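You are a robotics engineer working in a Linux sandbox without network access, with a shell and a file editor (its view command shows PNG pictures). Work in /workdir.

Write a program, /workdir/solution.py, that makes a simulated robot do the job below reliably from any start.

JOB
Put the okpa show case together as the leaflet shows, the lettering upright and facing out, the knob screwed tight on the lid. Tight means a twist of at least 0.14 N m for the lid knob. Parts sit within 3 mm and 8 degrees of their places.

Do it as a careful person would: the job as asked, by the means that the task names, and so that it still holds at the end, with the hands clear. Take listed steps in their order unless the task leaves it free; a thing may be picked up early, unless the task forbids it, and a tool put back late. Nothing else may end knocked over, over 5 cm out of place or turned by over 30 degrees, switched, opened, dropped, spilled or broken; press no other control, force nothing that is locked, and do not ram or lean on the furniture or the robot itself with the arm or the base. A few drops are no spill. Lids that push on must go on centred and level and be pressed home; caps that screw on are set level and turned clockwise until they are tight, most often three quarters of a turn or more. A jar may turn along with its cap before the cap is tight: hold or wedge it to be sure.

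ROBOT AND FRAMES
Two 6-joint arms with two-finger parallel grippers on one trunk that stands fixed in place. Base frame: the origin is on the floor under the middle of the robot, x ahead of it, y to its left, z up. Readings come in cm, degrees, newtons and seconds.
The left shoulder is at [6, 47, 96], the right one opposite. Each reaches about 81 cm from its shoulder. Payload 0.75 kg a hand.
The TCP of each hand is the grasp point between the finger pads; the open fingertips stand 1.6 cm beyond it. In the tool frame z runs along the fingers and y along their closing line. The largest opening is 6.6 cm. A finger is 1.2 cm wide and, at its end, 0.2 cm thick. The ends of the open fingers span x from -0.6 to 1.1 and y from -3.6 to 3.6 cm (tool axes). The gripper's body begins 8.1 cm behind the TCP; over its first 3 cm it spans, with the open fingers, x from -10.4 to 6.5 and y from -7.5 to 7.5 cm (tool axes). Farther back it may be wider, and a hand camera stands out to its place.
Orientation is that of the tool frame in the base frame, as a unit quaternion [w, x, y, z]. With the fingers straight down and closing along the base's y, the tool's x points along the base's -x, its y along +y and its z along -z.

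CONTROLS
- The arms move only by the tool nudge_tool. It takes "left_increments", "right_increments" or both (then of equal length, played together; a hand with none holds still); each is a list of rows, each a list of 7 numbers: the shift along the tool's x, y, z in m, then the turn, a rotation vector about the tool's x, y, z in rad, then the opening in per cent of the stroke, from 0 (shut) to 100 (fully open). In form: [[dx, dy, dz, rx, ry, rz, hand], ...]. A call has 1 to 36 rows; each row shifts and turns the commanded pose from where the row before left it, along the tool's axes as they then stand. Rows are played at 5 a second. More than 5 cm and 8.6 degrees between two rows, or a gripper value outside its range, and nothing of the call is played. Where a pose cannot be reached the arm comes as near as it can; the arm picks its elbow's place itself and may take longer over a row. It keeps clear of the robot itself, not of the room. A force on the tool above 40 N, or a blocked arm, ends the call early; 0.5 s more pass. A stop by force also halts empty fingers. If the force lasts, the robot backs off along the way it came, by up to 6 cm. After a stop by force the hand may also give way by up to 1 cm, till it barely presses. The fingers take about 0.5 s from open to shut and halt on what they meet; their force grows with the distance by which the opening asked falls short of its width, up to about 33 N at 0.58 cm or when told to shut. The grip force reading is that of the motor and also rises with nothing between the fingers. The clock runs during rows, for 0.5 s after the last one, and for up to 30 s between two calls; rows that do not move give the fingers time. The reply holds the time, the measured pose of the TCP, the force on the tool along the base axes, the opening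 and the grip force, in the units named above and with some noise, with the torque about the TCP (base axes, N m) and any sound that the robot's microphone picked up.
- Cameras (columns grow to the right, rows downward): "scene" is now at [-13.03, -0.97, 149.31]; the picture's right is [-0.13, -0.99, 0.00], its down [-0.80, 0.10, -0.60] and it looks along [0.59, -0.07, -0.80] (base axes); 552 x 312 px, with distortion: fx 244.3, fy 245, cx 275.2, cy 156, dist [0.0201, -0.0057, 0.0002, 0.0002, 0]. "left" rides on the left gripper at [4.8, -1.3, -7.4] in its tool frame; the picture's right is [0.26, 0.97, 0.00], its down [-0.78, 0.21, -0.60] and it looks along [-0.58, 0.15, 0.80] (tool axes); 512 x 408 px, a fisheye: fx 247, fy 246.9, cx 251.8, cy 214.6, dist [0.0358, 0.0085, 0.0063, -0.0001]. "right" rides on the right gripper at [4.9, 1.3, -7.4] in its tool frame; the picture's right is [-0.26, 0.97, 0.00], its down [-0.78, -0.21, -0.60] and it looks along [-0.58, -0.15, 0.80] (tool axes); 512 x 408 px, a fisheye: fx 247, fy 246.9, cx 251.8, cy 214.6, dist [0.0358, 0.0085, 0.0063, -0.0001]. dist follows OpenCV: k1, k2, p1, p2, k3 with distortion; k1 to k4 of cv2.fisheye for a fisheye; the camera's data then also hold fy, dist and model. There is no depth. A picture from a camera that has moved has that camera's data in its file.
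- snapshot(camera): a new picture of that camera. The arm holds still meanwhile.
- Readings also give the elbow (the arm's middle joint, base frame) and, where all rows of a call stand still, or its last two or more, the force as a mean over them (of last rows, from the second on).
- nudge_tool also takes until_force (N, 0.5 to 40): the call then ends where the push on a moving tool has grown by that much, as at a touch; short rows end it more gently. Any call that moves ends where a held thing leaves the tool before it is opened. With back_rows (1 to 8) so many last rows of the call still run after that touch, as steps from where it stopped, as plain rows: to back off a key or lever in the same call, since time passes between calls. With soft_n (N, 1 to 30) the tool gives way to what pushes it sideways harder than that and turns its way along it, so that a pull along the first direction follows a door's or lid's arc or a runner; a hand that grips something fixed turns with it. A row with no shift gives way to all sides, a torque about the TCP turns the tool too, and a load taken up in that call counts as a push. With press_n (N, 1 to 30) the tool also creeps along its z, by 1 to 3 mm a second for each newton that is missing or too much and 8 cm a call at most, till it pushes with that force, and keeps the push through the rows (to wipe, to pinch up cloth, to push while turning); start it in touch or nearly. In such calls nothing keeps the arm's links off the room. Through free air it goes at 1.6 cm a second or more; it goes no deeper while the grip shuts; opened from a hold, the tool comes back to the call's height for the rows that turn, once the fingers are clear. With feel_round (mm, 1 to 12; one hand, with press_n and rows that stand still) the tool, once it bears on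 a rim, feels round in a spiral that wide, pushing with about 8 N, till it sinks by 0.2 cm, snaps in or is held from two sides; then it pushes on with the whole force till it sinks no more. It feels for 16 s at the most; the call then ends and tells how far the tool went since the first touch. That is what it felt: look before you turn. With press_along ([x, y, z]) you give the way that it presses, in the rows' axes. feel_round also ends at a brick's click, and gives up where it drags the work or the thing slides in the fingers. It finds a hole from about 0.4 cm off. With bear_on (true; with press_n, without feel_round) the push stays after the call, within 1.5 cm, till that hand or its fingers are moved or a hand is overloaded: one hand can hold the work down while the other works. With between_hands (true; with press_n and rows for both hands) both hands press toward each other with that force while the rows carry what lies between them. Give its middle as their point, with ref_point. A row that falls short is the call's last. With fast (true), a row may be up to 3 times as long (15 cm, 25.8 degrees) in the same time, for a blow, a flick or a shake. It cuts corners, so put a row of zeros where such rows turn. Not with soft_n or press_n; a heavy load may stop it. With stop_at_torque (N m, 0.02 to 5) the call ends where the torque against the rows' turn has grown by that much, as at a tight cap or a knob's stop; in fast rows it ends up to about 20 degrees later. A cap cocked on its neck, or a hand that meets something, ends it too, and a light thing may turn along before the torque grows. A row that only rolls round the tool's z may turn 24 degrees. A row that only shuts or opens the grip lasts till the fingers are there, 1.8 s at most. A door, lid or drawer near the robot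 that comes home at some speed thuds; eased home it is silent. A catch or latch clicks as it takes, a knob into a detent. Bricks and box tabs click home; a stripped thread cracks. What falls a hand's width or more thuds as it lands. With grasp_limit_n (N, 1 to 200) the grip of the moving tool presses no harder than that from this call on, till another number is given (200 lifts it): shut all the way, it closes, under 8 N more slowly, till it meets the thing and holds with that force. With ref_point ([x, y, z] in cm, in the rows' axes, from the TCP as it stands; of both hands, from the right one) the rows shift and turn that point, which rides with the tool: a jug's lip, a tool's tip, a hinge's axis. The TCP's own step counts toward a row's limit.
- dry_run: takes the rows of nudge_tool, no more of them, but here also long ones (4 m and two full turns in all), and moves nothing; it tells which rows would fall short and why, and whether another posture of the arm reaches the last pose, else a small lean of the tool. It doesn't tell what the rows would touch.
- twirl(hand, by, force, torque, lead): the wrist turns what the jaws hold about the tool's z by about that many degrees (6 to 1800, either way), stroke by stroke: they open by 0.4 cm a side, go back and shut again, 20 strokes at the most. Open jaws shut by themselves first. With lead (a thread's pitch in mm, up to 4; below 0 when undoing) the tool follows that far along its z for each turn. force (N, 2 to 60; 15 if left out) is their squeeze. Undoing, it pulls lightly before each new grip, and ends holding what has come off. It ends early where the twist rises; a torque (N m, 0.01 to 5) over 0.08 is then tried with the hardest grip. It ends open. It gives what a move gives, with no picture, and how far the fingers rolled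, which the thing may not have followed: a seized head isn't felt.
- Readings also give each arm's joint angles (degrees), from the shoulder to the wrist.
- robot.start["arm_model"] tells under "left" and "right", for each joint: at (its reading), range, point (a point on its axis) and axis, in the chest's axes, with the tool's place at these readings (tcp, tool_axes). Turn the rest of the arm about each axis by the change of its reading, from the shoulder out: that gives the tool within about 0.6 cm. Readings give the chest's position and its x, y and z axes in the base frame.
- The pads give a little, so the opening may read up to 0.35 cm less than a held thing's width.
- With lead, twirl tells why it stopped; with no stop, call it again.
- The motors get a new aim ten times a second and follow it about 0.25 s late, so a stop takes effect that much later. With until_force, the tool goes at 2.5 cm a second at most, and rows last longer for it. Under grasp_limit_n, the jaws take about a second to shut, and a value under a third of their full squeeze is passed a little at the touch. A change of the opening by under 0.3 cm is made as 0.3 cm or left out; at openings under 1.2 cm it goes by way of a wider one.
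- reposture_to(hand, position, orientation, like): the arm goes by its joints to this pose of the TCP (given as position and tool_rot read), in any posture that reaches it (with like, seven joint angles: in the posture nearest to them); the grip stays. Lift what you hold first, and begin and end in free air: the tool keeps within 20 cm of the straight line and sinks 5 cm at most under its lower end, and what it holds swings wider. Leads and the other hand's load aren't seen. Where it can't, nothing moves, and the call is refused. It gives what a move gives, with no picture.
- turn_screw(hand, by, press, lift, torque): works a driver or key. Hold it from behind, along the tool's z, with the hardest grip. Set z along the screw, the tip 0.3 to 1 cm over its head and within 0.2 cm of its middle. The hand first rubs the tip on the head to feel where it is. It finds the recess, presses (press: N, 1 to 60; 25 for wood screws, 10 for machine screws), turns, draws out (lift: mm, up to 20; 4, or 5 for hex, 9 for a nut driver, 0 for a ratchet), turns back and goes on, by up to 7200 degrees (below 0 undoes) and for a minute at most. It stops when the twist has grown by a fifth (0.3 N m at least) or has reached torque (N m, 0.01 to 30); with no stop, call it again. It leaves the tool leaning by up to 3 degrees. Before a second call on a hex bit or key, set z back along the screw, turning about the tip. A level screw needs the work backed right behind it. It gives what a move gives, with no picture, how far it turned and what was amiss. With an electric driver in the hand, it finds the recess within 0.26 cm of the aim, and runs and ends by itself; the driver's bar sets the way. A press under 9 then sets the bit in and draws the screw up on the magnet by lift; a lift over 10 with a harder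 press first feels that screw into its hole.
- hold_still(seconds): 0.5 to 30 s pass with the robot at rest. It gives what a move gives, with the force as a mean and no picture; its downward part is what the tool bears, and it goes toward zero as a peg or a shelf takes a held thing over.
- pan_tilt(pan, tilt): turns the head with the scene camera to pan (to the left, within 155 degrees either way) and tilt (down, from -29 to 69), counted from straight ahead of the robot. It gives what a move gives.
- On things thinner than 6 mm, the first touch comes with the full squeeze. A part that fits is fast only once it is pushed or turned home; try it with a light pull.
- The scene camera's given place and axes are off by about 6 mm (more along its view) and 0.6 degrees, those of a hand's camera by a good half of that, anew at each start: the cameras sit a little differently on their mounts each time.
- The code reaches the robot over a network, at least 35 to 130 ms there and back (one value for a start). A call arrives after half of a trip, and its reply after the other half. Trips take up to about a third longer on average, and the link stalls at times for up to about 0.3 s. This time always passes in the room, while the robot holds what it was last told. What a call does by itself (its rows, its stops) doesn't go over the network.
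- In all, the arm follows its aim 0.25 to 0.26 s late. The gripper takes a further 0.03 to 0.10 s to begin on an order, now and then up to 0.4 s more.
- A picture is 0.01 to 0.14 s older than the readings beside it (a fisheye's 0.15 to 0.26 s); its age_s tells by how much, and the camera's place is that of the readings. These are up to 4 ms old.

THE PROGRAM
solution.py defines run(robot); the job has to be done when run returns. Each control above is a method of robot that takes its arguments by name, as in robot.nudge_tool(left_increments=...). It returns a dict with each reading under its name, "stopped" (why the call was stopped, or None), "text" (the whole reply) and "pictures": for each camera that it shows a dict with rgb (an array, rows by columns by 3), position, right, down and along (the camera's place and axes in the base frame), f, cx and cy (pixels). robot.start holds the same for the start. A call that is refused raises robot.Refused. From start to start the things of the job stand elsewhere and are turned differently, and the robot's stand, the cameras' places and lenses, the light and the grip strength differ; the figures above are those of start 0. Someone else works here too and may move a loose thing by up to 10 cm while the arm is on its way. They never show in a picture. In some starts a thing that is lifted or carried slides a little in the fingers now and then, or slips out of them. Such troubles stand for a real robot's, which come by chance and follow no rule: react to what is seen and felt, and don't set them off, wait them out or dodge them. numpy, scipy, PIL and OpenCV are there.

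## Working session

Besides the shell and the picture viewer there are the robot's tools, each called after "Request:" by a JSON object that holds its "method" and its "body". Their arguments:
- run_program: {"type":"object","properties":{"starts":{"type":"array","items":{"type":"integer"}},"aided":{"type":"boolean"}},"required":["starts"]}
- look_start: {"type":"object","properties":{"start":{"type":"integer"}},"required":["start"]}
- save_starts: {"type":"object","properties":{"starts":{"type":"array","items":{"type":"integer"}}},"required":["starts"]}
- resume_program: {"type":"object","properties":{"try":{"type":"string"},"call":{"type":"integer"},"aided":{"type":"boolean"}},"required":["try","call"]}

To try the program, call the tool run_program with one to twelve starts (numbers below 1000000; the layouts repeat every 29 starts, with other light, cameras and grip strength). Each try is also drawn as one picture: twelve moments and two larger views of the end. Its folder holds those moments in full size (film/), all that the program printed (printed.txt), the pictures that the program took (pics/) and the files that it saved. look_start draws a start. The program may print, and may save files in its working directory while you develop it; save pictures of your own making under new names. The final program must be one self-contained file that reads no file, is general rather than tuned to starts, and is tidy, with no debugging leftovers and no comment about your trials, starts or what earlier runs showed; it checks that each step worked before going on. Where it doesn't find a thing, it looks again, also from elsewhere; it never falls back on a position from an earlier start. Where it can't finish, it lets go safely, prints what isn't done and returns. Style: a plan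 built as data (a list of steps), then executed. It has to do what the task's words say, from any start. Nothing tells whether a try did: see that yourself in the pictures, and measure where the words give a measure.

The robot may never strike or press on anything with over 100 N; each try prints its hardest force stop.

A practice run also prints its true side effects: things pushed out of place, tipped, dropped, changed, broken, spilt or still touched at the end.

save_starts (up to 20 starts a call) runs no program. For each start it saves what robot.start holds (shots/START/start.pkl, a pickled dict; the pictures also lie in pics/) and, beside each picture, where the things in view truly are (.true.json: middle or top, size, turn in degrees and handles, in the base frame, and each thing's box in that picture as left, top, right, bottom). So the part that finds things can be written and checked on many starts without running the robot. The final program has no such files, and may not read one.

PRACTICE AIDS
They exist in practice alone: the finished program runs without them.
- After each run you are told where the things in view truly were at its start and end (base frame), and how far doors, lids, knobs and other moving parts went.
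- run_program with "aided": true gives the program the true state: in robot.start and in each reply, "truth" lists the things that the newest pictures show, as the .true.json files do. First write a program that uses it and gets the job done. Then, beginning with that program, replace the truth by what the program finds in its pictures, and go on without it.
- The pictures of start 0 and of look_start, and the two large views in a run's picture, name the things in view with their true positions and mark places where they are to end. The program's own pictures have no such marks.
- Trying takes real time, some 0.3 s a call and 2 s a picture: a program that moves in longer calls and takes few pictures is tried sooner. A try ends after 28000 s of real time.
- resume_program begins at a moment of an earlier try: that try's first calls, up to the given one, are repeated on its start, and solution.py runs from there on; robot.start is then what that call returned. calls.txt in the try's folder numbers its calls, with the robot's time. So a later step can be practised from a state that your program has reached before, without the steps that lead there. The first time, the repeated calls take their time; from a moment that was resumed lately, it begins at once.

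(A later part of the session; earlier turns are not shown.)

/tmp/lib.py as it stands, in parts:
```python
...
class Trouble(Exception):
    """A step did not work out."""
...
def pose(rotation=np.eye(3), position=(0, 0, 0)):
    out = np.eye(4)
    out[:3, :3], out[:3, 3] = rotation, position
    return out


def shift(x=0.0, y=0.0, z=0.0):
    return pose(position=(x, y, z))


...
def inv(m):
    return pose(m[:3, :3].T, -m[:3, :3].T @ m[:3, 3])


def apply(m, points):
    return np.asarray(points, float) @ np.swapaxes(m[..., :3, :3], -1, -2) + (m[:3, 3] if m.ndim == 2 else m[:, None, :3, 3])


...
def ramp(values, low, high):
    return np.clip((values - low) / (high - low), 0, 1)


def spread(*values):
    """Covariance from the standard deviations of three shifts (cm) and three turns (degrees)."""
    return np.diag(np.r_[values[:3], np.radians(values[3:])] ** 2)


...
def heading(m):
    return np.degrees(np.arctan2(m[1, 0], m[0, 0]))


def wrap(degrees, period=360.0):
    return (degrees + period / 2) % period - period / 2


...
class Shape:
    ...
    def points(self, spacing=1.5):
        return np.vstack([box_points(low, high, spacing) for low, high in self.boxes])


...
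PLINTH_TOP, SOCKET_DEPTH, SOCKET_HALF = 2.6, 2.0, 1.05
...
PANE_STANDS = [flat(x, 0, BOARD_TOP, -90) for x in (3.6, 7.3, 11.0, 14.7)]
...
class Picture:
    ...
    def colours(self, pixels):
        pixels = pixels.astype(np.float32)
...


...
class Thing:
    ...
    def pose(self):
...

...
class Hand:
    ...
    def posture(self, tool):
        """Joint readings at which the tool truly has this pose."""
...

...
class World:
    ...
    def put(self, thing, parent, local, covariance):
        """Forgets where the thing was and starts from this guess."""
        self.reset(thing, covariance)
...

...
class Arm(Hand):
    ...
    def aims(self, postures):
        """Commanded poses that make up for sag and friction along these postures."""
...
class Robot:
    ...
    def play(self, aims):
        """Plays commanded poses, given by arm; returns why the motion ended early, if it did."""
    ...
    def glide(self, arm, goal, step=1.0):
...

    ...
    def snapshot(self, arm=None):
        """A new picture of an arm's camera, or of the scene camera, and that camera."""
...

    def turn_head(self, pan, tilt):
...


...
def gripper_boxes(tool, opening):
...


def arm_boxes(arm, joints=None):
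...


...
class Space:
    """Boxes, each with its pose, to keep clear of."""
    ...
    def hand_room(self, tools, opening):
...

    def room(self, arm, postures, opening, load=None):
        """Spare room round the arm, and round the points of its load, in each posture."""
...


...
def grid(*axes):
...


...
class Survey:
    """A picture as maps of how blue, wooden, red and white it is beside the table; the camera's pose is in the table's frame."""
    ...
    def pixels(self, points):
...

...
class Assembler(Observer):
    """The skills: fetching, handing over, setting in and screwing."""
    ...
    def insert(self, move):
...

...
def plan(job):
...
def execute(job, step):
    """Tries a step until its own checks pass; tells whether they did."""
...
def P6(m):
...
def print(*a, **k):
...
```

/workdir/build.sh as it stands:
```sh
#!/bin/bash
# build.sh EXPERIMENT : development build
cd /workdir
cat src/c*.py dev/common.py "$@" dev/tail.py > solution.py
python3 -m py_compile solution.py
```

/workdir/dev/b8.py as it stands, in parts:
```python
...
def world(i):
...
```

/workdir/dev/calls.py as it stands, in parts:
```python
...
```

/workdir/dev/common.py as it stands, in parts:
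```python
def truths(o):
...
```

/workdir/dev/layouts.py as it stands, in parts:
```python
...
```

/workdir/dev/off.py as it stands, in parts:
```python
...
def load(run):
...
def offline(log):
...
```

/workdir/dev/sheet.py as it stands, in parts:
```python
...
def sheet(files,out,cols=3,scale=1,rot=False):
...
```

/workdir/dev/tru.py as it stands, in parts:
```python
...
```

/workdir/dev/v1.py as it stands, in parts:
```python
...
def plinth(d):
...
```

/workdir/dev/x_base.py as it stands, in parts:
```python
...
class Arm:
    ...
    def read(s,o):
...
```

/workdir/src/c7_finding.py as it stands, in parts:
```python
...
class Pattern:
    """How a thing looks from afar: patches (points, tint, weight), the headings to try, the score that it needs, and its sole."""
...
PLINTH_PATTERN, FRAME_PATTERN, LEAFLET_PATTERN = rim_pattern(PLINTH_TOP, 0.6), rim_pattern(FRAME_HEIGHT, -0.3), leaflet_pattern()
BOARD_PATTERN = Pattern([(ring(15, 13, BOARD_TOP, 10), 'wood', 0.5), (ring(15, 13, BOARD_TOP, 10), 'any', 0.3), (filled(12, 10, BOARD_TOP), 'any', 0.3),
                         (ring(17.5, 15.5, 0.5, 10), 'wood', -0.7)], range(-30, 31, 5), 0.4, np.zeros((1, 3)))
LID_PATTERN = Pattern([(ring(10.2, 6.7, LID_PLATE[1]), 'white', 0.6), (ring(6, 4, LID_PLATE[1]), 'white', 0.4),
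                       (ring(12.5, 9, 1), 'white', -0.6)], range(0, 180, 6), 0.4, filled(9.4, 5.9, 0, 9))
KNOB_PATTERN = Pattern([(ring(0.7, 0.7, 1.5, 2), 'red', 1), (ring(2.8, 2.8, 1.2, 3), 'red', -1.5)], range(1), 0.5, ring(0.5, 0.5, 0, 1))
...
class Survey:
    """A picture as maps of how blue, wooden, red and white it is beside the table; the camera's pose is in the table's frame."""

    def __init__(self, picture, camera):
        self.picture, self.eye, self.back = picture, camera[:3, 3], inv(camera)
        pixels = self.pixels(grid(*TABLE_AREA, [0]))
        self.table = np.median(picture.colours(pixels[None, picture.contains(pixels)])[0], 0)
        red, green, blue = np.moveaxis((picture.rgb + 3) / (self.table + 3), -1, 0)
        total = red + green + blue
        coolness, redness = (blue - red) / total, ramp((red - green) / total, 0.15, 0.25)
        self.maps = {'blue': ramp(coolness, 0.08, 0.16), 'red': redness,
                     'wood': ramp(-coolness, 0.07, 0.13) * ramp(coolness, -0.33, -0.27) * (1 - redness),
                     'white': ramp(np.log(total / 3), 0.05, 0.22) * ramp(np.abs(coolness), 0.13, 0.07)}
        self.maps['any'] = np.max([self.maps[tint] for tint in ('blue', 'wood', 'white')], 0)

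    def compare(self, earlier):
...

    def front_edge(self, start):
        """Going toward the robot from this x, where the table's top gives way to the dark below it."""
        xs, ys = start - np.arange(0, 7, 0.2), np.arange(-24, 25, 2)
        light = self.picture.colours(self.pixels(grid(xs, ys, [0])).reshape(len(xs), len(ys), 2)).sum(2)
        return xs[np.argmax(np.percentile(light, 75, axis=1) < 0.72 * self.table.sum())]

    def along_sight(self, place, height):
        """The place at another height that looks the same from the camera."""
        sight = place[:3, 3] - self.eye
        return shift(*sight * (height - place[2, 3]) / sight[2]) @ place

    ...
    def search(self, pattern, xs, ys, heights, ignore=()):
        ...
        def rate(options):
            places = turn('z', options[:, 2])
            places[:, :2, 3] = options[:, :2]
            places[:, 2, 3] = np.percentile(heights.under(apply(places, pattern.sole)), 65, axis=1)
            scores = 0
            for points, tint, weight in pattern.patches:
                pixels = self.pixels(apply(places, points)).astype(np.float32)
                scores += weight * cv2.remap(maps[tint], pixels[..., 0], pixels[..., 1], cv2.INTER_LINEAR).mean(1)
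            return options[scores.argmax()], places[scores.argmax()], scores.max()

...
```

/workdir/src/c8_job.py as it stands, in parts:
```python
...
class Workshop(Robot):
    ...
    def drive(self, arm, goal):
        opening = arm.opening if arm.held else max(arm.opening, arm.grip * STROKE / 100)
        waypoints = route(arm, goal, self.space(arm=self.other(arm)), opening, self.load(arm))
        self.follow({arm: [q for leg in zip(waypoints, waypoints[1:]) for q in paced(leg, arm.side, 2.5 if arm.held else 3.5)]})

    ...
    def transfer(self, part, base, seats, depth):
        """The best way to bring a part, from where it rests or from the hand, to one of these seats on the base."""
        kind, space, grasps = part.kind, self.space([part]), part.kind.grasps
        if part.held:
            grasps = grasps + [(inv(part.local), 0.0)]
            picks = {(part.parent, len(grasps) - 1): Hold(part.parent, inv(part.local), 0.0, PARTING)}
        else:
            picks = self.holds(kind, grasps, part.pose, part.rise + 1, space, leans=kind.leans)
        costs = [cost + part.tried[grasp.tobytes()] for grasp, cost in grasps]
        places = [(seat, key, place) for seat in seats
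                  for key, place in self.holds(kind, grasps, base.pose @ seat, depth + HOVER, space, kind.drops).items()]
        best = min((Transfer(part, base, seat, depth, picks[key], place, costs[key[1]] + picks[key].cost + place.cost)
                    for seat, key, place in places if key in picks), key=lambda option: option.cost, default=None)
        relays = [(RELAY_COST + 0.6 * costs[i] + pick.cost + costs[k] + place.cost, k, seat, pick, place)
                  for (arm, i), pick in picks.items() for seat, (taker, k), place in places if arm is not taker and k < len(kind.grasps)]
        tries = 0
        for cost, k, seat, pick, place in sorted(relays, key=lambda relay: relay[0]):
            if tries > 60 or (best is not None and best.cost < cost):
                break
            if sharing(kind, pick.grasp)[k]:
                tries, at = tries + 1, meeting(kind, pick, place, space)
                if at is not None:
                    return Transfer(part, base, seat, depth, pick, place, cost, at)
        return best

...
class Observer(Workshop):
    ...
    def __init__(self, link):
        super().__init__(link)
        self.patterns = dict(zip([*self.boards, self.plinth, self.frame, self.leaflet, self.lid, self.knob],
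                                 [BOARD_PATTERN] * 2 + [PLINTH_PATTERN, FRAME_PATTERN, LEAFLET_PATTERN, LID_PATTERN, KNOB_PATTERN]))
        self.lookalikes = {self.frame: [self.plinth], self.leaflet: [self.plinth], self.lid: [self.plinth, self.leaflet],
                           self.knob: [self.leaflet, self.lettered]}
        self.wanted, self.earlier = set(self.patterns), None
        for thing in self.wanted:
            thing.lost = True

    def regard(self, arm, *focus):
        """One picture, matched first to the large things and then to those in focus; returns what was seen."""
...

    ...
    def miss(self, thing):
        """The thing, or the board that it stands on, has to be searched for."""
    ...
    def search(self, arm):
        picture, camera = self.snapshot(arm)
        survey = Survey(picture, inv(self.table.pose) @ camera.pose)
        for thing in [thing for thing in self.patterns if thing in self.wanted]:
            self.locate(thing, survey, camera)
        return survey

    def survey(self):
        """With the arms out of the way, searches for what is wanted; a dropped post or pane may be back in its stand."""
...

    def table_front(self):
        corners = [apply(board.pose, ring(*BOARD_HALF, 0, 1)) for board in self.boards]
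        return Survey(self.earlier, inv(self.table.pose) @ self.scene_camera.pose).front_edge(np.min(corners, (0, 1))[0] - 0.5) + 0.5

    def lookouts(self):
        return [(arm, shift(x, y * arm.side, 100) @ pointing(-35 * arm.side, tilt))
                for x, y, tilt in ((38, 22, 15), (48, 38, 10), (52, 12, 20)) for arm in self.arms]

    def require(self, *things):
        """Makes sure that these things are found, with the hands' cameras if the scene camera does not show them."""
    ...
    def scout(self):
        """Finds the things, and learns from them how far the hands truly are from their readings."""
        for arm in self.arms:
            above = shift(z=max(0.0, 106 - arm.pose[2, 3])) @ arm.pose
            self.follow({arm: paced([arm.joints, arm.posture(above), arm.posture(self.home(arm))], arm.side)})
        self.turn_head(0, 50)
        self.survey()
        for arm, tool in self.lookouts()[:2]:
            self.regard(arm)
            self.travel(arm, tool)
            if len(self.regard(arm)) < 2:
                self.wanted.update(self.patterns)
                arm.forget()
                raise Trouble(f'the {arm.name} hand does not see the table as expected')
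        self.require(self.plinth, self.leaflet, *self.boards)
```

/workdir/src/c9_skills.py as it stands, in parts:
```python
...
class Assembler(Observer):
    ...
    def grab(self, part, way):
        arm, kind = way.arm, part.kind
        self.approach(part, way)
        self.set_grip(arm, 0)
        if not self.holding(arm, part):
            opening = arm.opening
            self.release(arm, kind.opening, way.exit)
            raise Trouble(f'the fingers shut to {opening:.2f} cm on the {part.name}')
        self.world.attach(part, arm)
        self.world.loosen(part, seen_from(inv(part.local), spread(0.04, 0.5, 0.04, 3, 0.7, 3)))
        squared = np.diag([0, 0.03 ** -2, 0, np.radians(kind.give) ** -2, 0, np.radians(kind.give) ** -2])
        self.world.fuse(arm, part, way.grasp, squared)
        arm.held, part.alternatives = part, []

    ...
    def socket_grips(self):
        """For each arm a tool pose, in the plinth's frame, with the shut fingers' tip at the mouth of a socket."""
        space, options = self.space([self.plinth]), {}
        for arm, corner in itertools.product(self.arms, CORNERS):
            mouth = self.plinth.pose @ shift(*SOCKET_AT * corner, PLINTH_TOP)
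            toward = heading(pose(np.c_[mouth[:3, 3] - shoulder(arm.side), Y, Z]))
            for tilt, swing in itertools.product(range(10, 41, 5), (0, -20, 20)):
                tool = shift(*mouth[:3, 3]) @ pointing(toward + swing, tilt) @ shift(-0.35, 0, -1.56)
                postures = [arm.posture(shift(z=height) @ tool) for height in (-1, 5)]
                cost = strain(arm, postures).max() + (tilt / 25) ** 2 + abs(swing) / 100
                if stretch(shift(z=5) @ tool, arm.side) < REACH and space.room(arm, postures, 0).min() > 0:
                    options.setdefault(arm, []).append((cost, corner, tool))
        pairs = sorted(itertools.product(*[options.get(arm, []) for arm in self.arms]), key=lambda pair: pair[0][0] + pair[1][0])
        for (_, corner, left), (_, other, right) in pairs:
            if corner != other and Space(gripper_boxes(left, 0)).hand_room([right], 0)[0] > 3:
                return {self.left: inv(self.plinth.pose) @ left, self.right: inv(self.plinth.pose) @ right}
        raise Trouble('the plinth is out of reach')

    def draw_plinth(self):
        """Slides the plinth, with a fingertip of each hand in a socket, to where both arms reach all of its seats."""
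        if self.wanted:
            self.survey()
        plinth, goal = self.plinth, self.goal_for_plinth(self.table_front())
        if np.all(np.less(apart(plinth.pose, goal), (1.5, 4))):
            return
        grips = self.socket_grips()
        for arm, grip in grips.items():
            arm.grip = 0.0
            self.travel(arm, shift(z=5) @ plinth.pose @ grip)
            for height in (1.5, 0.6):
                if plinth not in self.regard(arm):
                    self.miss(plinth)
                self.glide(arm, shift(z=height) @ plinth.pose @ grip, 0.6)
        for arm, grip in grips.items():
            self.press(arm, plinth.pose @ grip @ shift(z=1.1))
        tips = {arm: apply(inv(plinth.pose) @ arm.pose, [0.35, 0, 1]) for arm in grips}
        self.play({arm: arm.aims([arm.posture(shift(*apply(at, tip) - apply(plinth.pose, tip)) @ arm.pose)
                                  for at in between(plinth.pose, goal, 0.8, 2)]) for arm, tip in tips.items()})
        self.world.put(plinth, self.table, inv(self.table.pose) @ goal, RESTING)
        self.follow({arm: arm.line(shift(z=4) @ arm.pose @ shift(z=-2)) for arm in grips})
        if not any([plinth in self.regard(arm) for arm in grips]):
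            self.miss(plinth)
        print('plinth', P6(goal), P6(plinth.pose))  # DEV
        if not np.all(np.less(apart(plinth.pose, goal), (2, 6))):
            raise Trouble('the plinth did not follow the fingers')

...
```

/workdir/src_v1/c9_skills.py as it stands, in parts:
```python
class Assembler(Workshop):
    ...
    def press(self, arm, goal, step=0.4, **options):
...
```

```bash
cd /workdir && grep -n "def tr" -A6 dev/e2.py; for s in 21 8 17; do echo "== $s"; grep -v "^  File\|^    [a-z~^]" runs/013_start$s/dev.txt | cut -c1-170 | head -48; done
```

```text
1:def tr(link,part):
2-    T=[u for u in truths(link.last) if part.name.split()[-1] in u['name'] and 'board' not in u['name']]
3-    T=sorted(T,key=lambda u:np.linalg.norm(np.array(u['centre'][:2])-part.pose[:2,3]))[:1]
4-    return [{k:v for k,v in u.items() if k not in('box','size')} for u in T]
5-def main(link):
6-    j=Assembler(link);L,R=j.arms;w=j.world
7-    for a in j.arms: j.follow({a:paced([a.joints,a.posture(at(a.pose[0,3],a.pose[1,3],106)),a.posture(j.home(a))],a.side)})
== 21
  locate post board [47.5 27.3  0.   0.   0.   4.1] 0.83
  locate pane board [ 46.7 -31.5   0.    0.    0.   -0.9] 0.73
  locate plinth [50.7 -1.7  0.   0.   0.  15.3] 1.60
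  locate top frame [42.5 27.3  0.9  0.   0.  92.4] 1.00
  locate leaflet [68.7  9.   0.   0.   0.   1.5] 0.86
  locate lid [ 37.3 -35.3   0.9   0.    0.   79.2] 0.80
  locate knob [43.1 27.6  0.9  0.   0.   0. ] 1.00
   see 10 l post board 0.27 28 False
DONE 13 find the parts cpu 7
   see 32 l plinth 0.15 20 False
   wide 32 l top frame same 0.89 [-0.16  0.03 -0.27 -0.38  0.13  0.07]
   wide 33 r pane board same 0.88 [-0.09  0.14  0.01  0.07 -0.02 -0.33]
draw the plinth within reach: the plinth is not where it was
TROUBLE 33 ['draw_plinth', 'miss']
  locate plinth [51.5 -3.2  0.   0.   0.  21. ] 1.60
   wide 47 r pane board same 0.95 [-0.83  0.02 -0.36 -0.1   0.77  0.03]
   wide 53 l lid same 0.70 [-0.04  0.08 -0.22  0.06 -0.22 -0.13]
plinth [40.85 -7.   74.05  0.    0.    0.38] [41.05 -6.5  74.11 -0.01  0.02  3.55]
DONE 54 draw the plinth within reach cpu 16
post          cost 6.0 seat [11.5 -8. ] | l tilt 60^ at [ 0.9 -0.   8. ] c1.0 => r tilt 10 at [ 0.   0.  12.3] c0.1 via [30. -9. 60.]
   wide 62 l top frame same 0.92 [-0.25 -0.07 -0.36 -0.66  0.32 -0.08]
  at grasp [-0.17 -0.05  0.05 -0.09 -0.06  0.28] [0.17 0.21 0.2  0.36 0.35 0.4 ]
  in hand moved [-0.1  -0.   -0.11 -0.07 -0.93  0.15] [0.16 0.03 0.2  0.22 0.24 0.26] 1.94
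   see 69 l pane board 0.90 19 False
  in hand moved [ 0.01 -0.    0.04 -0.07  0.25 -0.01] [0.15 0.03 0.17 0.24 0.25 0.26] 1.94
   see 73 r post board 0.73 16 False
  at grasp [-0.07  0.06  0.08  0.08 -0.32 -0.1 ] [0.17 0.19 0.16 0.16 0.26 0.35]
   wide 80 l post board same 1.00 [ 0.15  0.    0.01 -0.05 -0.1   0.18]
  in hand moved [ 0.   -0.    0.02 -0.3  -0.15 -0.2 ] [0.16 0.03 0.15 0.14 0.21 0.31] 1.94
  in hand moved [ 0.09 -0.03 -0.05  0.68  0.16 -0.21] [0.12 0.03 0.14 0.12 0.16 0.36] 1.94
   see 88 l pane board 0.46 11 False
  in hand moved [ 0.03  0.02 -0.09 -0.51 -0.07  0.16] [0.11 0.03 0.14 0.11 0.15 0.34] 1.94
   line [-0.18  0.18  2.63  0.08  0.38  0.04]
   line [-0.05 -0.24  2.67 -0.24 -0.06 -0.23]
   line [-0.09 -0.04  1.97  0.04  0.06 -0.24]
  felt [-0.05 -0.03  1.25 -0.05 -0.04 -0.07] -0.75 [2.7 1.2 0.3]
  felt [-0.02 -0.03  0.36 -0.21 -0.22 -0.13] -1.63 [2.2 1.4 0.5]
   see 97 l pane board 0.50 11 False
  in hand moved [-0.03  0.    0.01  0.05 -0.19  0.14] [0.15 0.03 0.26 0.69 0.52 0.49] 1.94
  dip [-0.12 -0.05  0.36 -0.2  -0.01  0.05] 0.12 -1.64 [2.2 1.4 0.5]
  down -0.7 [ 0.06 -0.18  0.12 -0.44 -0.25  0.04] [-4.8 -3.7  6.8]
   see 102 l pane board 0.52 11 False
  left True [-0.07 -0.05  0.09 -0.24  0.14  0.33] [0.03 0.02 0.03 0.11 0.15 0.45]
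DONE 103 stand post 1 in the plinth cpu 43
Traceback (most recent call last):
== 8
  locate post board [47.8 26.8  0.   0.   0.  -2.1] 0.82
  locate pane board [ 39.3 -35.    0.    0.    0.   -3.2] 0.74
  locate plinth [49.5 -4.   0.   0.   0.  -0.6] 1.59
  locate top frame [42.  30.   0.9  0.   0.  75. ] 1.00
  locate leaflet [69.8  5.2  0.   0.   0.  -3.2] 0.92
  locate lid [ 39.7 -35.    0.9   0.    0.   87.3] 0.93
  locate knob [65.  13.2  0.   0.   0.   0. ] 1.00
   see 10 l pane board 0.03 1 False
   see 11 r pane board 0.22 28 False
   wide 13 r pane board same 0.77 [-0.19  0.27  0.    0.24  0.05 -2.42]
DONE 13 find the parts cpu 7
   see 15 l pane board 0.04 1 False
   see 22 r post board 0.86 19 False
   see 29 r pane board 0.37 15 False
plinth [34.04 -8.   73.72  0.    0.   -0.28] [34.72 -8.09 73.82  0.04 -0.06 -0.29]
DONE 29 draw the plinth within reach cpu 11
post          cost 5.3 seat [11.5 -8. ] | l tilt 60^ at [-0.9  0.   8. ] c0.4 => r tilt 10 at [ 0.   0.  12.3] c0.0 via [  30.   -9. -120.]
  at grasp [-0.09  0.12 -0.04  0.01  0.15 -0.24] [0.18 0.21 0.23 0.54 0.31 0.46]
  in hand moved [-0.07 -0.    0.15 -0.21 -0.13 -0.96] [0.12 0.03 0.19 0.26 0.2  0.27] 1.95
  in hand moved [ 0.02  0.    0.   -0.02  0.07  0.1 ] [0.09 0.03 0.15 0.3  0.16 0.29] 1.95
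   see 46 r pane board 0.26 49 False
  at grasp [-0.   -0.11  0.01  0.02  0.07 -0.13] [0.12 0.11 0.17 0.12 0.21 0.34]
   see 55 l pane board 0.32 23 False
  in hand moved [ 0.   -0.   -0.02  0.    0.06 -0.22] [0.08 0.03 0.16 0.11 0.15 0.3 ] 1.95
   see 59 r pane board 0.02 2 False
   see 59 r lid 0.08 3 False
  in hand moved [-0.04  0.    0.09 -0.09  0.05  0.18] [0.05 0.03 0.15 0.11 0.13 0.33] 1.95
   wide 62 r pane board same 0.61 [-0.05  0.16 -0.09  0.18  0.06  0.01]
   see 63 l pane board 0.37 20 False
  in hand moved [-0.01  0.    0.01  0.01  0.08 -0.02] [0.05 0.03 0.15 0.1  0.12 0.31] 1.95
   line [ 0.03  0.15  2.48  0.21  0.19 -0.03]
   line [-0.07  0.04  2.43  0.13  0.01 -0.19]
  felt [ 0.02 -0.06  1.74 -0.19 -0.33 -0.04] -0.26 [ 0.8  2.2 -0.1]
  felt [ 0.14 -0.17  0.87 -0.66 -0.82  0.15] -1.11 [-1.  -0.1  1.3]
   see 70 l pane board 0.33 16 False
  in hand moved [-0.04  0.   -0.03 -0.25 -0.61  0.01] [0.15 0.03 0.18 0.28 1.74 0.48] 1.95
  dip [ 0.35 -0.06  0.83 -0.37 -1.44  0.18] 0.35 -1.15 [-1.  -0.1  1.3]
  down -0.7 [ 0.28 -0.09 -0.03 -0.45 -0.56  0.11] [-4.5 -3.   5.8]
   see 75 l pane board 0.33 16 False
  left True [-0.02 -0.02  0.04  0.12  0.03 -0.04] [0.09 0.02 0.04 0.11 0.36 0.39]
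DONE 76 stand post 1 in the plinth cpu 25
Traceback (most recent call last):
NameError: name 'tr' is not defined. Did you mean: 'str'?

== 17
  locate post board [49.5 37.   0.   0.   0.  -2.1] 0.73
  locate pane board [ 39.5 -29.8   0.    0.    0.    5.6] 0.78
  locate plinth [47.5  3.8  0.   0.   0.  20.1] 1.59
  locate top frame [44.1 37.5  0.9  0.   0.  86.4] 1.00
  locate leaflet [69.8  0.8  0.   0.   0.  -2. ] 0.96
  locate lid [ 40.5 -29.    0.9   0.    0.   96.9] 0.92
  locate knob [ 58.5 -25.5   0.    0.    0.    0. ] 0.99
   see 11 r pane board 0.25 42 False
DONE 13 find the parts cpu 7
   wide 20 r pane board same 0.60 [-0.07  0.09 -0.02  0.05  0.03 -0.16]
plinth [36.97  6.   73.83  0.    0.   42.92] [37.76  5.96 73.85 -0.    0.01 42.  ]
DONE 29 draw the plinth within reach cpu 12
post          cost 0.8 seat [-11.5  -8. ] | l tilt 20 at [ 0.   0.  12.3] c0.4 c0.0 d0
  at grasp [-0.02  0.17 -0.01  0.02  0.   -0.19] [0.22 0.2  0.24 0.24 0.32 0.41]
  in hand moved [ 0.12  0.   -0.06  0.47  0.1  -0.19] [0.2  0.03 0.23 0.24 0.26 0.37] 1.94
   see 45 l pane board 0.40 36 False
   see 45 l lid 0.44 34 False
  in hand moved [ 0.03 -0.    0.01 -0.03 -0.19  0.1 ] [0.18 0.03 0.2  0.24 0.24 0.4 ] 1.94
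   see 48 l pane board 0.35 32 False
   wide 48 l lid same 0.65 [-0.12  0.03 -0.1  -0.02  0.11 -0.1 ]
  in hand moved [ 0.02  0.   -0.01 -0.02  0.24 -0.07] [0.18 0.03 0.2  0.22 0.24 0.37] 1.94
   see 51 l pane board 0.32 30 False
   line [-0.    0.18  2.71  0.35 -0.15 -0.22]
   see 53 l pane board 0.35 32 False
   line [-0.06  0.04  2.51  0.    0.01 -0.29]
  felt [ 0.03  0.    1.23 -0.12  0.07 -0.35] -0.77 [-0.5 -1.4  1.2]
  felt [-0.03  0.    0.34 -0.06  0.22 -0.41] -1.66 [ 1.2 -1.   0.6]
  in hand moved [ 0.01 -0.   -0.05 -0.02  0.08  0.04] [0.2  0.04 0.22 0.7  0.51 0.52] 1.94
  dip [-0.04 -0.04  0.28 -0.13  0.26 -0.37] 0.05 -1.71 [ 1.2 -1.   0.6]
  down -0.7 [ 0.01 -0.1   0.02 -0.29  0.12 -0.03] [-3.3  6.6  5.7]
   see 62 l pane board 0.39 46 False
  left True [-0.01 -0.04  0.01 -0.01  0.11  0.05] [0.03 0.03 0.02 0.17 0.13 0.54]
DONE 62 stand post 1 in the plinth cpu 20
Traceback (most recent call last):
NameError: name 'tr' is not defined. Did you mean: 'str'?
```

```bash
cd /workdir && export OMP_NUM_THREADS=1 && head -4 dev/e2.py >> dev/common.py && cat > dev/i3.py <<'EOF'
import sys;sys.path.insert(0,'/workdir/dev')
from off import *
ims=[]
for r in sys.argv[1:]:
    log=pickle.load(open(glob.glob(f'runs/{r}')[0]+'/log.pkl','rb'))['log']
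    o=[o for n,k,o in log if n=='snapshot' and k['camera']=='scene'][1];P=Picture(o['pictures']['scene']);S=Survey(P,shift(z=-74)@P.given)
    xs=np.arange(82,18,-.2);ys=np.arange(62,-62,-.2);px=S.pixels(grid(xs,ys,[0.9])).reshape(len(xs),len(ys),2).astype(np.float32)
    ims.append(P.colours(px).clip(0,255).astype(np.uint8))
    ims.append((np.dstack([cv2.remap(S.maps[t].astype(np.float32),px[...,0],px[...,1],1) for t in('wood','white','blue')])*255).astype(np.uint8))
sheet(ims,'/workdir/pics/a.png',2,1)
EOF
python3 dev/i3.py 013_start8 013_start17 013_start21; python3 dev/calls.py 13 start21 14 33 | cut -c1-250; python3 dev/tru.py 13 21 0 40 plinth
```

```text
14 nudge_ t26 l10 p[36.9, 3.4, 82.8] f[-3.0, 3.6, 0.9] tq[0.07, 0.04, 0.01] o0.0 g21.5  
15 snap left
16 nudge_ t28 l7 p[36.9, 3.2, 79.5] f[-0.9, -0.7, 0.6] tq[0.03, 0.0, -0.01] o0.0 g22.8  
17 snap left
18 nudge_ t30 l3 p[37.0, 3.5, 78.5] f[-0.2, -0.9, 0.5] tq[0.04, 0.04, -0.01] o0.0 g21.6  
19 nudge_ t34 l18 p[29.2, 40.1, 106.2] f[2.3, -1.2, 0.2] tq[0.01, -0.07, 0.01] o0.0 g21.8  
20 nudge_ t37 r9 p[40.9, -12.4, 83.4] f[-1.5, -2.5, 1.1] tq[0.02, 0.07, -0.04] o0.0 g22.0  
21 snap right
22 nudge_ t39 r7 p[41.1, -12.6, 80.0] f[-0.8, -0.4, 1.1] tq[-0.07, 0.03, -0.03] o0.0 g21.8  
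23 snap right
24 nudge_ t41 r3 p[41.2, -12.5, 79.3] f[1.5, -0.4, 2.4] tq[-0.05, 0.01, 0.02] o0.0 g21.8  
25 nudge_ t49 l36 p[31.4, 29.3, 97.0] f[-0.5, 1.1, 0.8] tq[-0.01, 0.03, -0.03] o0.0 g21.0  
26 nudge_ t56 l36 p[33.8, 18.4, 88.1] f[-1.9, 2.2, 0.4] tq[0.01, 0.07, 0.01] o0.0 g21.9  
27 nudge_ t64 l36 p[36.3, 7.3, 79.1] f[-2.1, 2.6, 1.2] tq[0.03, 0.05, 0.03] o0.0 g21.5  
28 nudge_ t68 l14 p[37.5, 3.3, 76.8] f[-4.3, 9.3, 12.9] tq[-0.04, 0.01, 0.0] o0.0 g21.9  
29 nudge_ t70 r5 p[41.1, -12.3, 78.4] f[-11.9, -11.2, 20.5] tq[-0.22, 0.19, 0.0] o0.0 g21.8  
30 nudge_ t73 l15 p[29.9, 2.1, 75.7] f[3.1, -3.3, -2.5] tq[0.08, 0.01, 0.0] o0.0 g22.0 r15 p[28.8, -14.1, 78.5] f[2.0, 2.3, -2.6] tq[-0.05, 0.01, 0.0] o0.0 g22.2  
31 nudge_ t75 l7 p[29.4, 2.8, 80.8] f[1.6, -3.2, -0.8] tq[-0.03, 0.0, 0.02] o0.0 g22.3 r7 p[28.4, -14.4, 84.4] f[-0.6, 0.1, -2.7] tq[0.0, -0.03, 0.0] o0.0 g22.2  
32 snap left
33 snap right
5 pli [50.2, -1.8, 75.3] -164 0
32 pli [51.3, -2.9, 75.3] -159 0
```

View /workdir/pics/a.png

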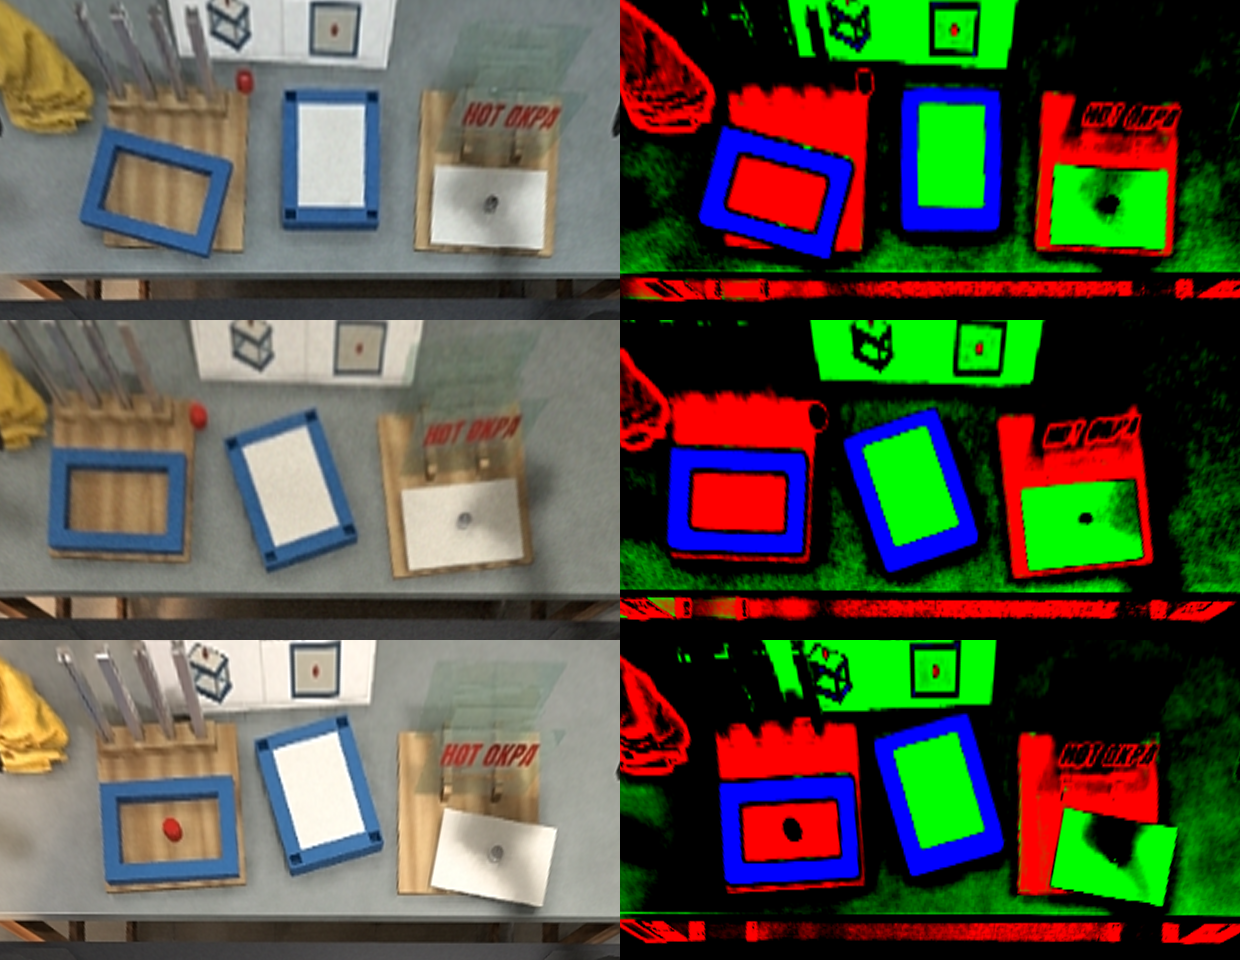

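```bash
cd /workdir && export OMP_NUM_THREADS=1 && python3 - <<'EOF'
p='src/c7_finding.py';s=open(p).read()
old=s[s.index("    def front_edge(self, start):"):s.index("    def along_sight(")]
new='''    def front_edge(self):
        """Going away from the robot, the x at which the dark before the table gives way to its top."""
        xs, ys = np.arange(20, 40, 0.2), np.arange(-24, 25, 2)
        light = self.picture.colours(self.pixels(grid(xs, ys, [0])).reshape(len(xs), len(ys), 2)).sum(2)
        return xs[np.argmax(np.percentile(light, 60, axis=1) > 0.72 * self.table.sum())] + 0.3

'''
s=s.replace(old,new)
s=s.replace('''the camera's pose is in the table's frame."""

    def __init__(self, picture, camera):''','''the camera's pose is in the table's frame."""

    def __init__(self, picture, camera, front=None):''')
s=s.replace('''        self.maps['any'] = np.max([self.maps[tint] for tint in ('blue', 'wood', 'white')], 0)
''','''        self.maps['any'] = np.max([*self.maps.values(), ramp((2 * green - red - blue) / total, 0.03, 0.06)], 0)
        self.front = self.front_edge() if front is None else front
''')
s=s.replace('''                pixels = self.pixels(apply(places, points)).astype(np.float32)
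                scores += weight * cv2.remap(maps[tint], pixels[..., 0], pixels[..., 1], cv2.INTER_LINEAR).mean(1)
''','''                points = apply(places, points)
                columns, rows = np.moveaxis(self.pixels(points).astype(np.float32), -1, 0)
                scores += weight * (cv2.remap(maps[tint], columns, rows, cv2.INTER_LINEAR) * (points[..., 0] > self.front)).mean(1)
''')
s=s.replace('''LID_PATTERN = Pattern(''','''LETTERING = grid([PANE_STANDS[0][0, 3]], np.linspace(-8, 8, 17), [8.4, 9.9]), 'red', 0.5
PANE_BOARD_PATTERN = replace(BOARD_PATTERN, patches=BOARD_PATTERN.patches + [LETTERING])
LID_PATTERN = Pattern(''')
open(p,'w').write(s)
p='src/c8_job.py';s=open(p).read()
s=s.replace('''        self.patterns = dict(zip([*self.boards, self.plinth, self.frame, self.leaflet, self.lid, self.knob],
                                 [BOARD_PATTERN] * 2 + [PLINTH_PATTERN, FRAME_PATTERN, LEAFLET_PATTERN, LID_PATTERN, KNOB_PATTERN]))
''','''        self.patterns = {self.boards[0]: BOARD_PATTERN, self.boards[1]: PANE_BOARD_PATTERN, self.plinth: PLINTH_PATTERN,
                         self.frame: FRAME_PATTERN, self.leaflet: LEAFLET_PATTERN, self.lid: LID_PATTERN, self.knob: KNOB_PATTERN}
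''')
s=s.replace("self.wanted, self.earlier = set(self.patterns), None","self.wanted, self.earlier, self.front = set(self.patterns), None, None")
s=s.replace("        survey = Survey(picture, inv(self.table.pose) @ camera.pose)\n","        survey = Survey(picture, inv(self.table.pose) @ camera.pose, self.front)\n        self.front = survey.front\n")
old=s[s.index("    def table_front(self):"):s.index("    def lookouts(self):")]
s=s.replace(old,'')
s=s.replace("        self.require(self.plinth, self.leaflet, *self.boards)","        self.require(self.plinth, self.leaflet, *self.boards)\n        self.front = Survey(self.earlier, inv(self.table.pose) @ self.scene_camera.pose).front")
open(p,'w').write(s)
p='src/c9_skills.py';s=open(p).read()
s=s.replace("self.table_front()","self.front")
s=s.replace('''            raise Trouble(f'the fingers shut to {opening:.2f} cm on the {part.name}')''','''            if part.held:
                raise Trouble(f'the second hand did not get hold of the {part.name}')
            self.miss(part)''').replace("            opening = arm.opening\n","")
s=s.replace('''            if corner != other and Space(gripper_boxes(left, 0)).hand_room([right], 0)[0] > 3:
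''','''            coming = [self.right.posture(shift(z=height) @ right) for height in (0, 5)]
            if corner != other and Space(arm_boxes(self.left, self.left.posture(left))).room(self.right, coming, 0).min() > 1.5:
''')
old=s[s.index("        grips = self.socket_grips()\n"):s.index("        self.play({arm: arm.aims([arm.posture(shift(*apply(at, tip)")]
new='''        grips = self.socket_grips()
        for arm, grip in grips.items():
            arm.grip = 0.0
            (self.travel if arm is self.left else self.drive)(arm, shift(z=5) @ plinth.pose @ grip)
            for height in (1.5, 0.6):
                if plinth not in self.regard(arm):
                    self.miss(plinth)
                self.glide(arm, shift(z=height) @ plinth.pose @ grip, 0.6)
        for arm, grip in grips.items():
            self.press(arm, plinth.pose @ grip @ shift(z=1.1))
        tips = {arm: apply(inv(plinth.pose) @ arm.pose, [0.35, 0, 1.56]) for arm in grips}
        print('  tips', *tips.values())  # DEV
        if max(tip[2] for tip in tips.values()) > PLINTH_TOP - 0.25:
            raise Trouble('a fingertip is not in its socket')
'''
s=s.replace(old,new)
open(p,'w').write(s)
EOF
cat dev/h4.py | head -30
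```

```text
import sys,glob,pickle,numpy as np,time;sys.path.insert(0,'/workdir/dev')
from off import *
from layouts import truth
np.set_printoptions(precision=1,suppress=True,linewidth=220)
def cases():
    for i in range(29): yield 's%d'%i,pickle.load(open(f'shots/{i}/start.pkl','rb'))['pictures']['scene'],truth(i)
    for d in sorted(glob.glob('runs/01[12]_*')):
        o=pickle.load(open(d+'/log.pkl','rb'))['log'][3][2];yield d[5:],o['pictures']['scene'],truths(o)
for k,(name,data,T) in enumerate(cases()):
    if k%2!=int(sys.argv[1]): continue
    t0=time.time();P=Picture(data);S=Survey(P,shift(z=-74)@P.given);g=lambda n:[t for t in T if t['name']==n]
    ps=g('corner post');ya=sorted(ps,key=lambda t:t['centre'][1])[0]['yaw'];L=np.mean([p['centre'][:2] for p in ps],0)-r2(ya)@[12.55,1.5]
    p=g('lettered pane')[0];yb=p['yaw']+90;R=np.array(p['centre'][:2])-r2(yb)@[3.6,0]
    xs,ys=TABLE_AREA;H=Heights([]);out=name
    def rep(n,r,t):
        global out
        out+=' | %s %.2f'%(n,r[1])
        if t is not None:
            e=np.r_[r[0][:2,3]-t[:2],wrap(heading(r[0])-t[2],180) if n!='kn' else 0];out+=' %.1f,%.0f%s'%(np.linalg.norm(e[:2]),e[2],' BAD' if np.linalg.norm(e[:2])>2.5 or abs(e[2])>7 else '')
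    tt=lambda n:np.r_[g(n)[0]['centre'][:2],g(n)[0]['yaw']] if g(n) else None
    bl=S.search(BOARD_PATTERN,xs,ys[ys>0],H);rep('bl',bl,np.r_[L,ya]);br=S.search(BOARD_PATTERN,xs,ys[ys<0],H);rep('br',br,np.r_[R,yb])
    H=Heights([(b[0],block(*BOARD_HALF,0,BOARD_TOP)) for b in(bl,br)])
    pl=S.search(PLINTH_PATTERN,xs,ys,H);rep('pl',pl,tt('show case plinth'));pb=[(pl[0],b) for b in plinth_shape().boxes]
    fr=S.search(FRAME_PATTERN,xs,ys,H,pb);rep('fr',fr,tt('top frame'))
    lf=S.search(LEAFLET_PATTERN,xs,ys,Heights([]),pb);lb=[(lf[0]@turn('y',LEAFLET_LEAN),b) for b in leaflet_shape().boxes]
    t=[t for t in T if 'leaflet' in t['name']];rep('lf',(lf[0]@LEAFLET_POSE,lf[1]),None);out+=str(P6(lf[0])[[0,1,5]])
    li=S.search(LID_PATTERN,xs,ys,H,pb+lb);rep('li',li,tt('show case lid'))
    kn=S.search(KNOB_PATTERN,np.arange(24,82,.75),np.arange(-63,64,.75),H,lb+[(br[0]@PANE_STANDS[0],b) for b in pane_shape(LONG_PANE).boxes]);rep('kn',kn,tt('lid knob'))
    print(out,'%.0fs'%(time.time()-t0),flush=True)
```

```bash
cd /workdir && export OMP_NUM_THREADS=1 && python3 - <<'EOF'
p='src/c8_job.py';s=open(p).read()
s=s.replace("        self.turn_head(0, 50)\n","        self.turn_head(0, 50)\n        self.front = None\n")
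open(p,'w').write(s)
EOF
cat >> dev/common.py <<'EOF'
def errs(j,T):
    out='';g=lambda n:[t for t in T if t['name']==n]
    for x,n,dy in((j.boards[0],'post board',90),(j.boards[1],'pane board',90),(j.plinth,'show case plinth',0),(j.frame,'top frame',0),(j.lid,'show case lid',0),(j.knob,'lid knob',None)):
        if not x.present: out+=' %s:LOST'%n.split()[-1][:3];continue
        if not g(n): continue
        t=g(n)[0];d=np.linalg.norm(x.pose[:2,3]-t['centre'][:2]);a=0 if dy is None else wrap(heading(x.pose)-t['yaw']-dy,180)
        out+=' %s %.1f,%.0f%s'%(n.replace('show case ','')[:3],d,a,' BAD' if d>2.5 or abs(a)>6 else '')
    return out
EOF
cat > dev/h4.py <<'EOF'
import sys,glob,pickle,numpy as np,time;sys.path.insert(0,'/workdir/dev')
from off import *
from layouts import truth
def cases():
    for pat in sys.argv[1:]:
      for d in sorted(glob.glob('runs/'+pat)):
        log=pickle.load(open(d+'/log.pkl','rb'))['log'];L=[o for n,k,o in log if n=='snapshot' and k['camera']=='scene'];o=L[0] if d[5:8]<'013' else L[1];yield d[5:],log,o
lib.print=lambda *a:SC.append(a[3] if a[0]=='  locate' else '')
for name,log,o in cases():
    SC=[];offline(log);j=Assembler(lib.LINK);P=Picture(o['pictures']['scene']);j.world.put(j.scene_camera,None,P.given,spread(.6,.6,.9,.6,.6,.6));j.snapshot=lambda a:(P,j.scene_camera)
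    j.search(None);print(name,'%.1f'%j.front,errs(j,truths(o)+truths(log[0][2])),P6(j.leaflet.pose)[[0,1,5]],' '.join(SC),flush=True)
EOF
python3 dev/h4.py '011*' '013*' > /tmp/p1.txt 2>&1 & python3 dev/h4.py '012*' > /tmp/p2.txt 2>&1; wait; cat /tmp/p1.txt /tmp/p2.txt
cat > dev/e4.py <<'EOF'
def main(link):
    j=Assembler(link)
    for st in plan(j)[:2]:
        ok=execute(j,st);j.snapshot();builtins.print(ok,'%.1f'%j.front,errs(j,truths(link.last)),P6(j.plinth.pose)[[0,1,5]])
EOF
./build.sh dev/e4.py
```

```text
011_start1 23.1  pos 1.1,0 pan 0.6,0 pli 0.8,1 top 0.8,-1 lid 0.6,-1 lid 0.4,0 [67.3 -1.9 15. ] 0.81 1.10 1.59 1.00 0.91 0.98 1.00
011_start12 23.5  pos 0.4,-1 pan 0.5,-0 pli 0.8,-1 top 0.6,-2 lid 1.1,2 lid 1.9,0 [65.3 -2.4  2.7] 0.85 1.21 1.60 1.00 0.93 0.95 1.00
011_start13 23.7  pos 0.5,1 pan 0.9,1 pli 1.5,1 top 0.4,1 lid 0.7,0 lid 1.5,0 [68.1 12.   1.5] 0.81 1.14 1.59 1.00 0.95 0.93 1.00
011_start2 22.1  pos 1.7,1 pan 2.1,1 pli 1.5,1 top 1.8,1 lid 1.2,1 lid 1.1,0 [61.5  4.5  0.6] 0.81 1.26 1.60 1.00 0.95 1.00 0.99
013_start17 28.3  pos 1.2,-0 pan 1.4,2 pli 1.3,1 top 0.9,-2 lid 0.8,1 lid 1.4,0 [69.8  0.8 -2. ] 0.75 1.15 1.59 1.00 0.96 0.92 0.98
013_start21 27.7  pos 1.0,0 pan 0.4,3 pli 0.5,-1 top 0.4,-2 lid 0.9,-1 lid 0.7,0 [68.7  9.   1.5] 0.83 1.08 1.60 1.00 0.86 0.80 1.00
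013_start3 22.7  pos 0.4,0 pan 0.9,-2 pli 0.1,-0 top 0.2,1 lid 0.9,1 lid 1.0,0 [ 67.1 -15.2  -1.5] 0.65 1.04 1.59 1.00 0.97 0.99 0.99
013_start8 28.3  pos 0.2,-0 pan 0.6,0 pli 0.6,-1 top 0.3,0 lid 0.8,0 lid 0.8,0 [69.8  5.2 -3.2] 0.82 1.12 1.59 1.00 0.92 0.93 1.00
012_start10 23.1  pos 0.1,0 pan 0.0,-2 pli 0.8,-1 top 0.5,-1 lid 0.7,-2 lid 1.6,0 [65.7  5.5 -4.1] 0.74 1.22 1.60 1.00 0.97 0.96 0.87
012_start11 27.5  pos 1.6,0 pan 1.1,1 pli 0.4,-0 top 1.4,0 lid 0.7,-0 lid 0.2,0 [68.   5.1  0.1] 0.73 1.14 1.59 1.00 0.95 0.97 1.00
012_start14 28.1  pos 0.8,1 pan 1.3,3 pli 0.8,2 top 0.7,-1 lid 1.0,-3 lid 1.1,0 [69.5 11.   1.5] 0.84 1.20 1.60 1.00 0.87 0.93 0.97
012_start15 23.7  pos 0.4,2 pan 0.7,0 pli 1.4,1 top 0.5,1 lid 0.8,2 lid 1.2,0 [66.7 -5.4  8.6] 0.70 1.10 1.60 1.00 0.95 1.00 0.99
012_start3 22.9  pos 0.5,0 pan 0.9,-2 pli 0.1,-2 top 0.3,1 lid 0.4,2 lid 1.0,0 [ 67.3 -15.4  -1.2] 0.62 1.04 1.59 1.00 0.96 0.99 0.92
012_start4 27.1  pos 1.8,1 pan 0.4,0 pli 0.5,0 top 1.5,0 lid 0.5,-3 lid 0.5,0 [ 68.8  22.  -11.5] 0.84 1.22 1.60 1.00 0.88 0.99 1.00
012_start5 27.9  pos 1.9,1 pan 1.8,1 pli 1.5,1 top 1.7,0 lid 1.6,-4 lid 1.0,0 [ 71.2  -3.7 -12.4] 0.80 1.01 1.59 1.00 0.91 0.82 1.00
012_start6 27.7  pos 1.2,0 pan 0.8,2 pli 0.7,-0 top 0.7,0 lid 0.7,2 lid 1.0,0 [ 73.   -5.3 -10.6] 0.71 1.04 1.59 1.00 0.97 0.74 1.00
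012_start7 26.9  pos 2.1,1 pan 0.4,2 pli 0.9,0 top 1.6,1 lid 0.8,0 lid 1.3,0 [70.5  0.1 -7.4] 0.73 0.98 1.59 1.00 0.96 0.70 1.00
012_start9 22.9  pos 2.0,-1 pan 0.6,-0 pli 0.9,-0 top 1.7,-0 lid 0.5,0 lid 1.5,0 [63.8 20.5 -1.5] 0.78 1.15 1.59 1.00 0.90 1.00 0.99
```

```bash
cd /workdir && ./build.sh
```

```text
(no output)
```

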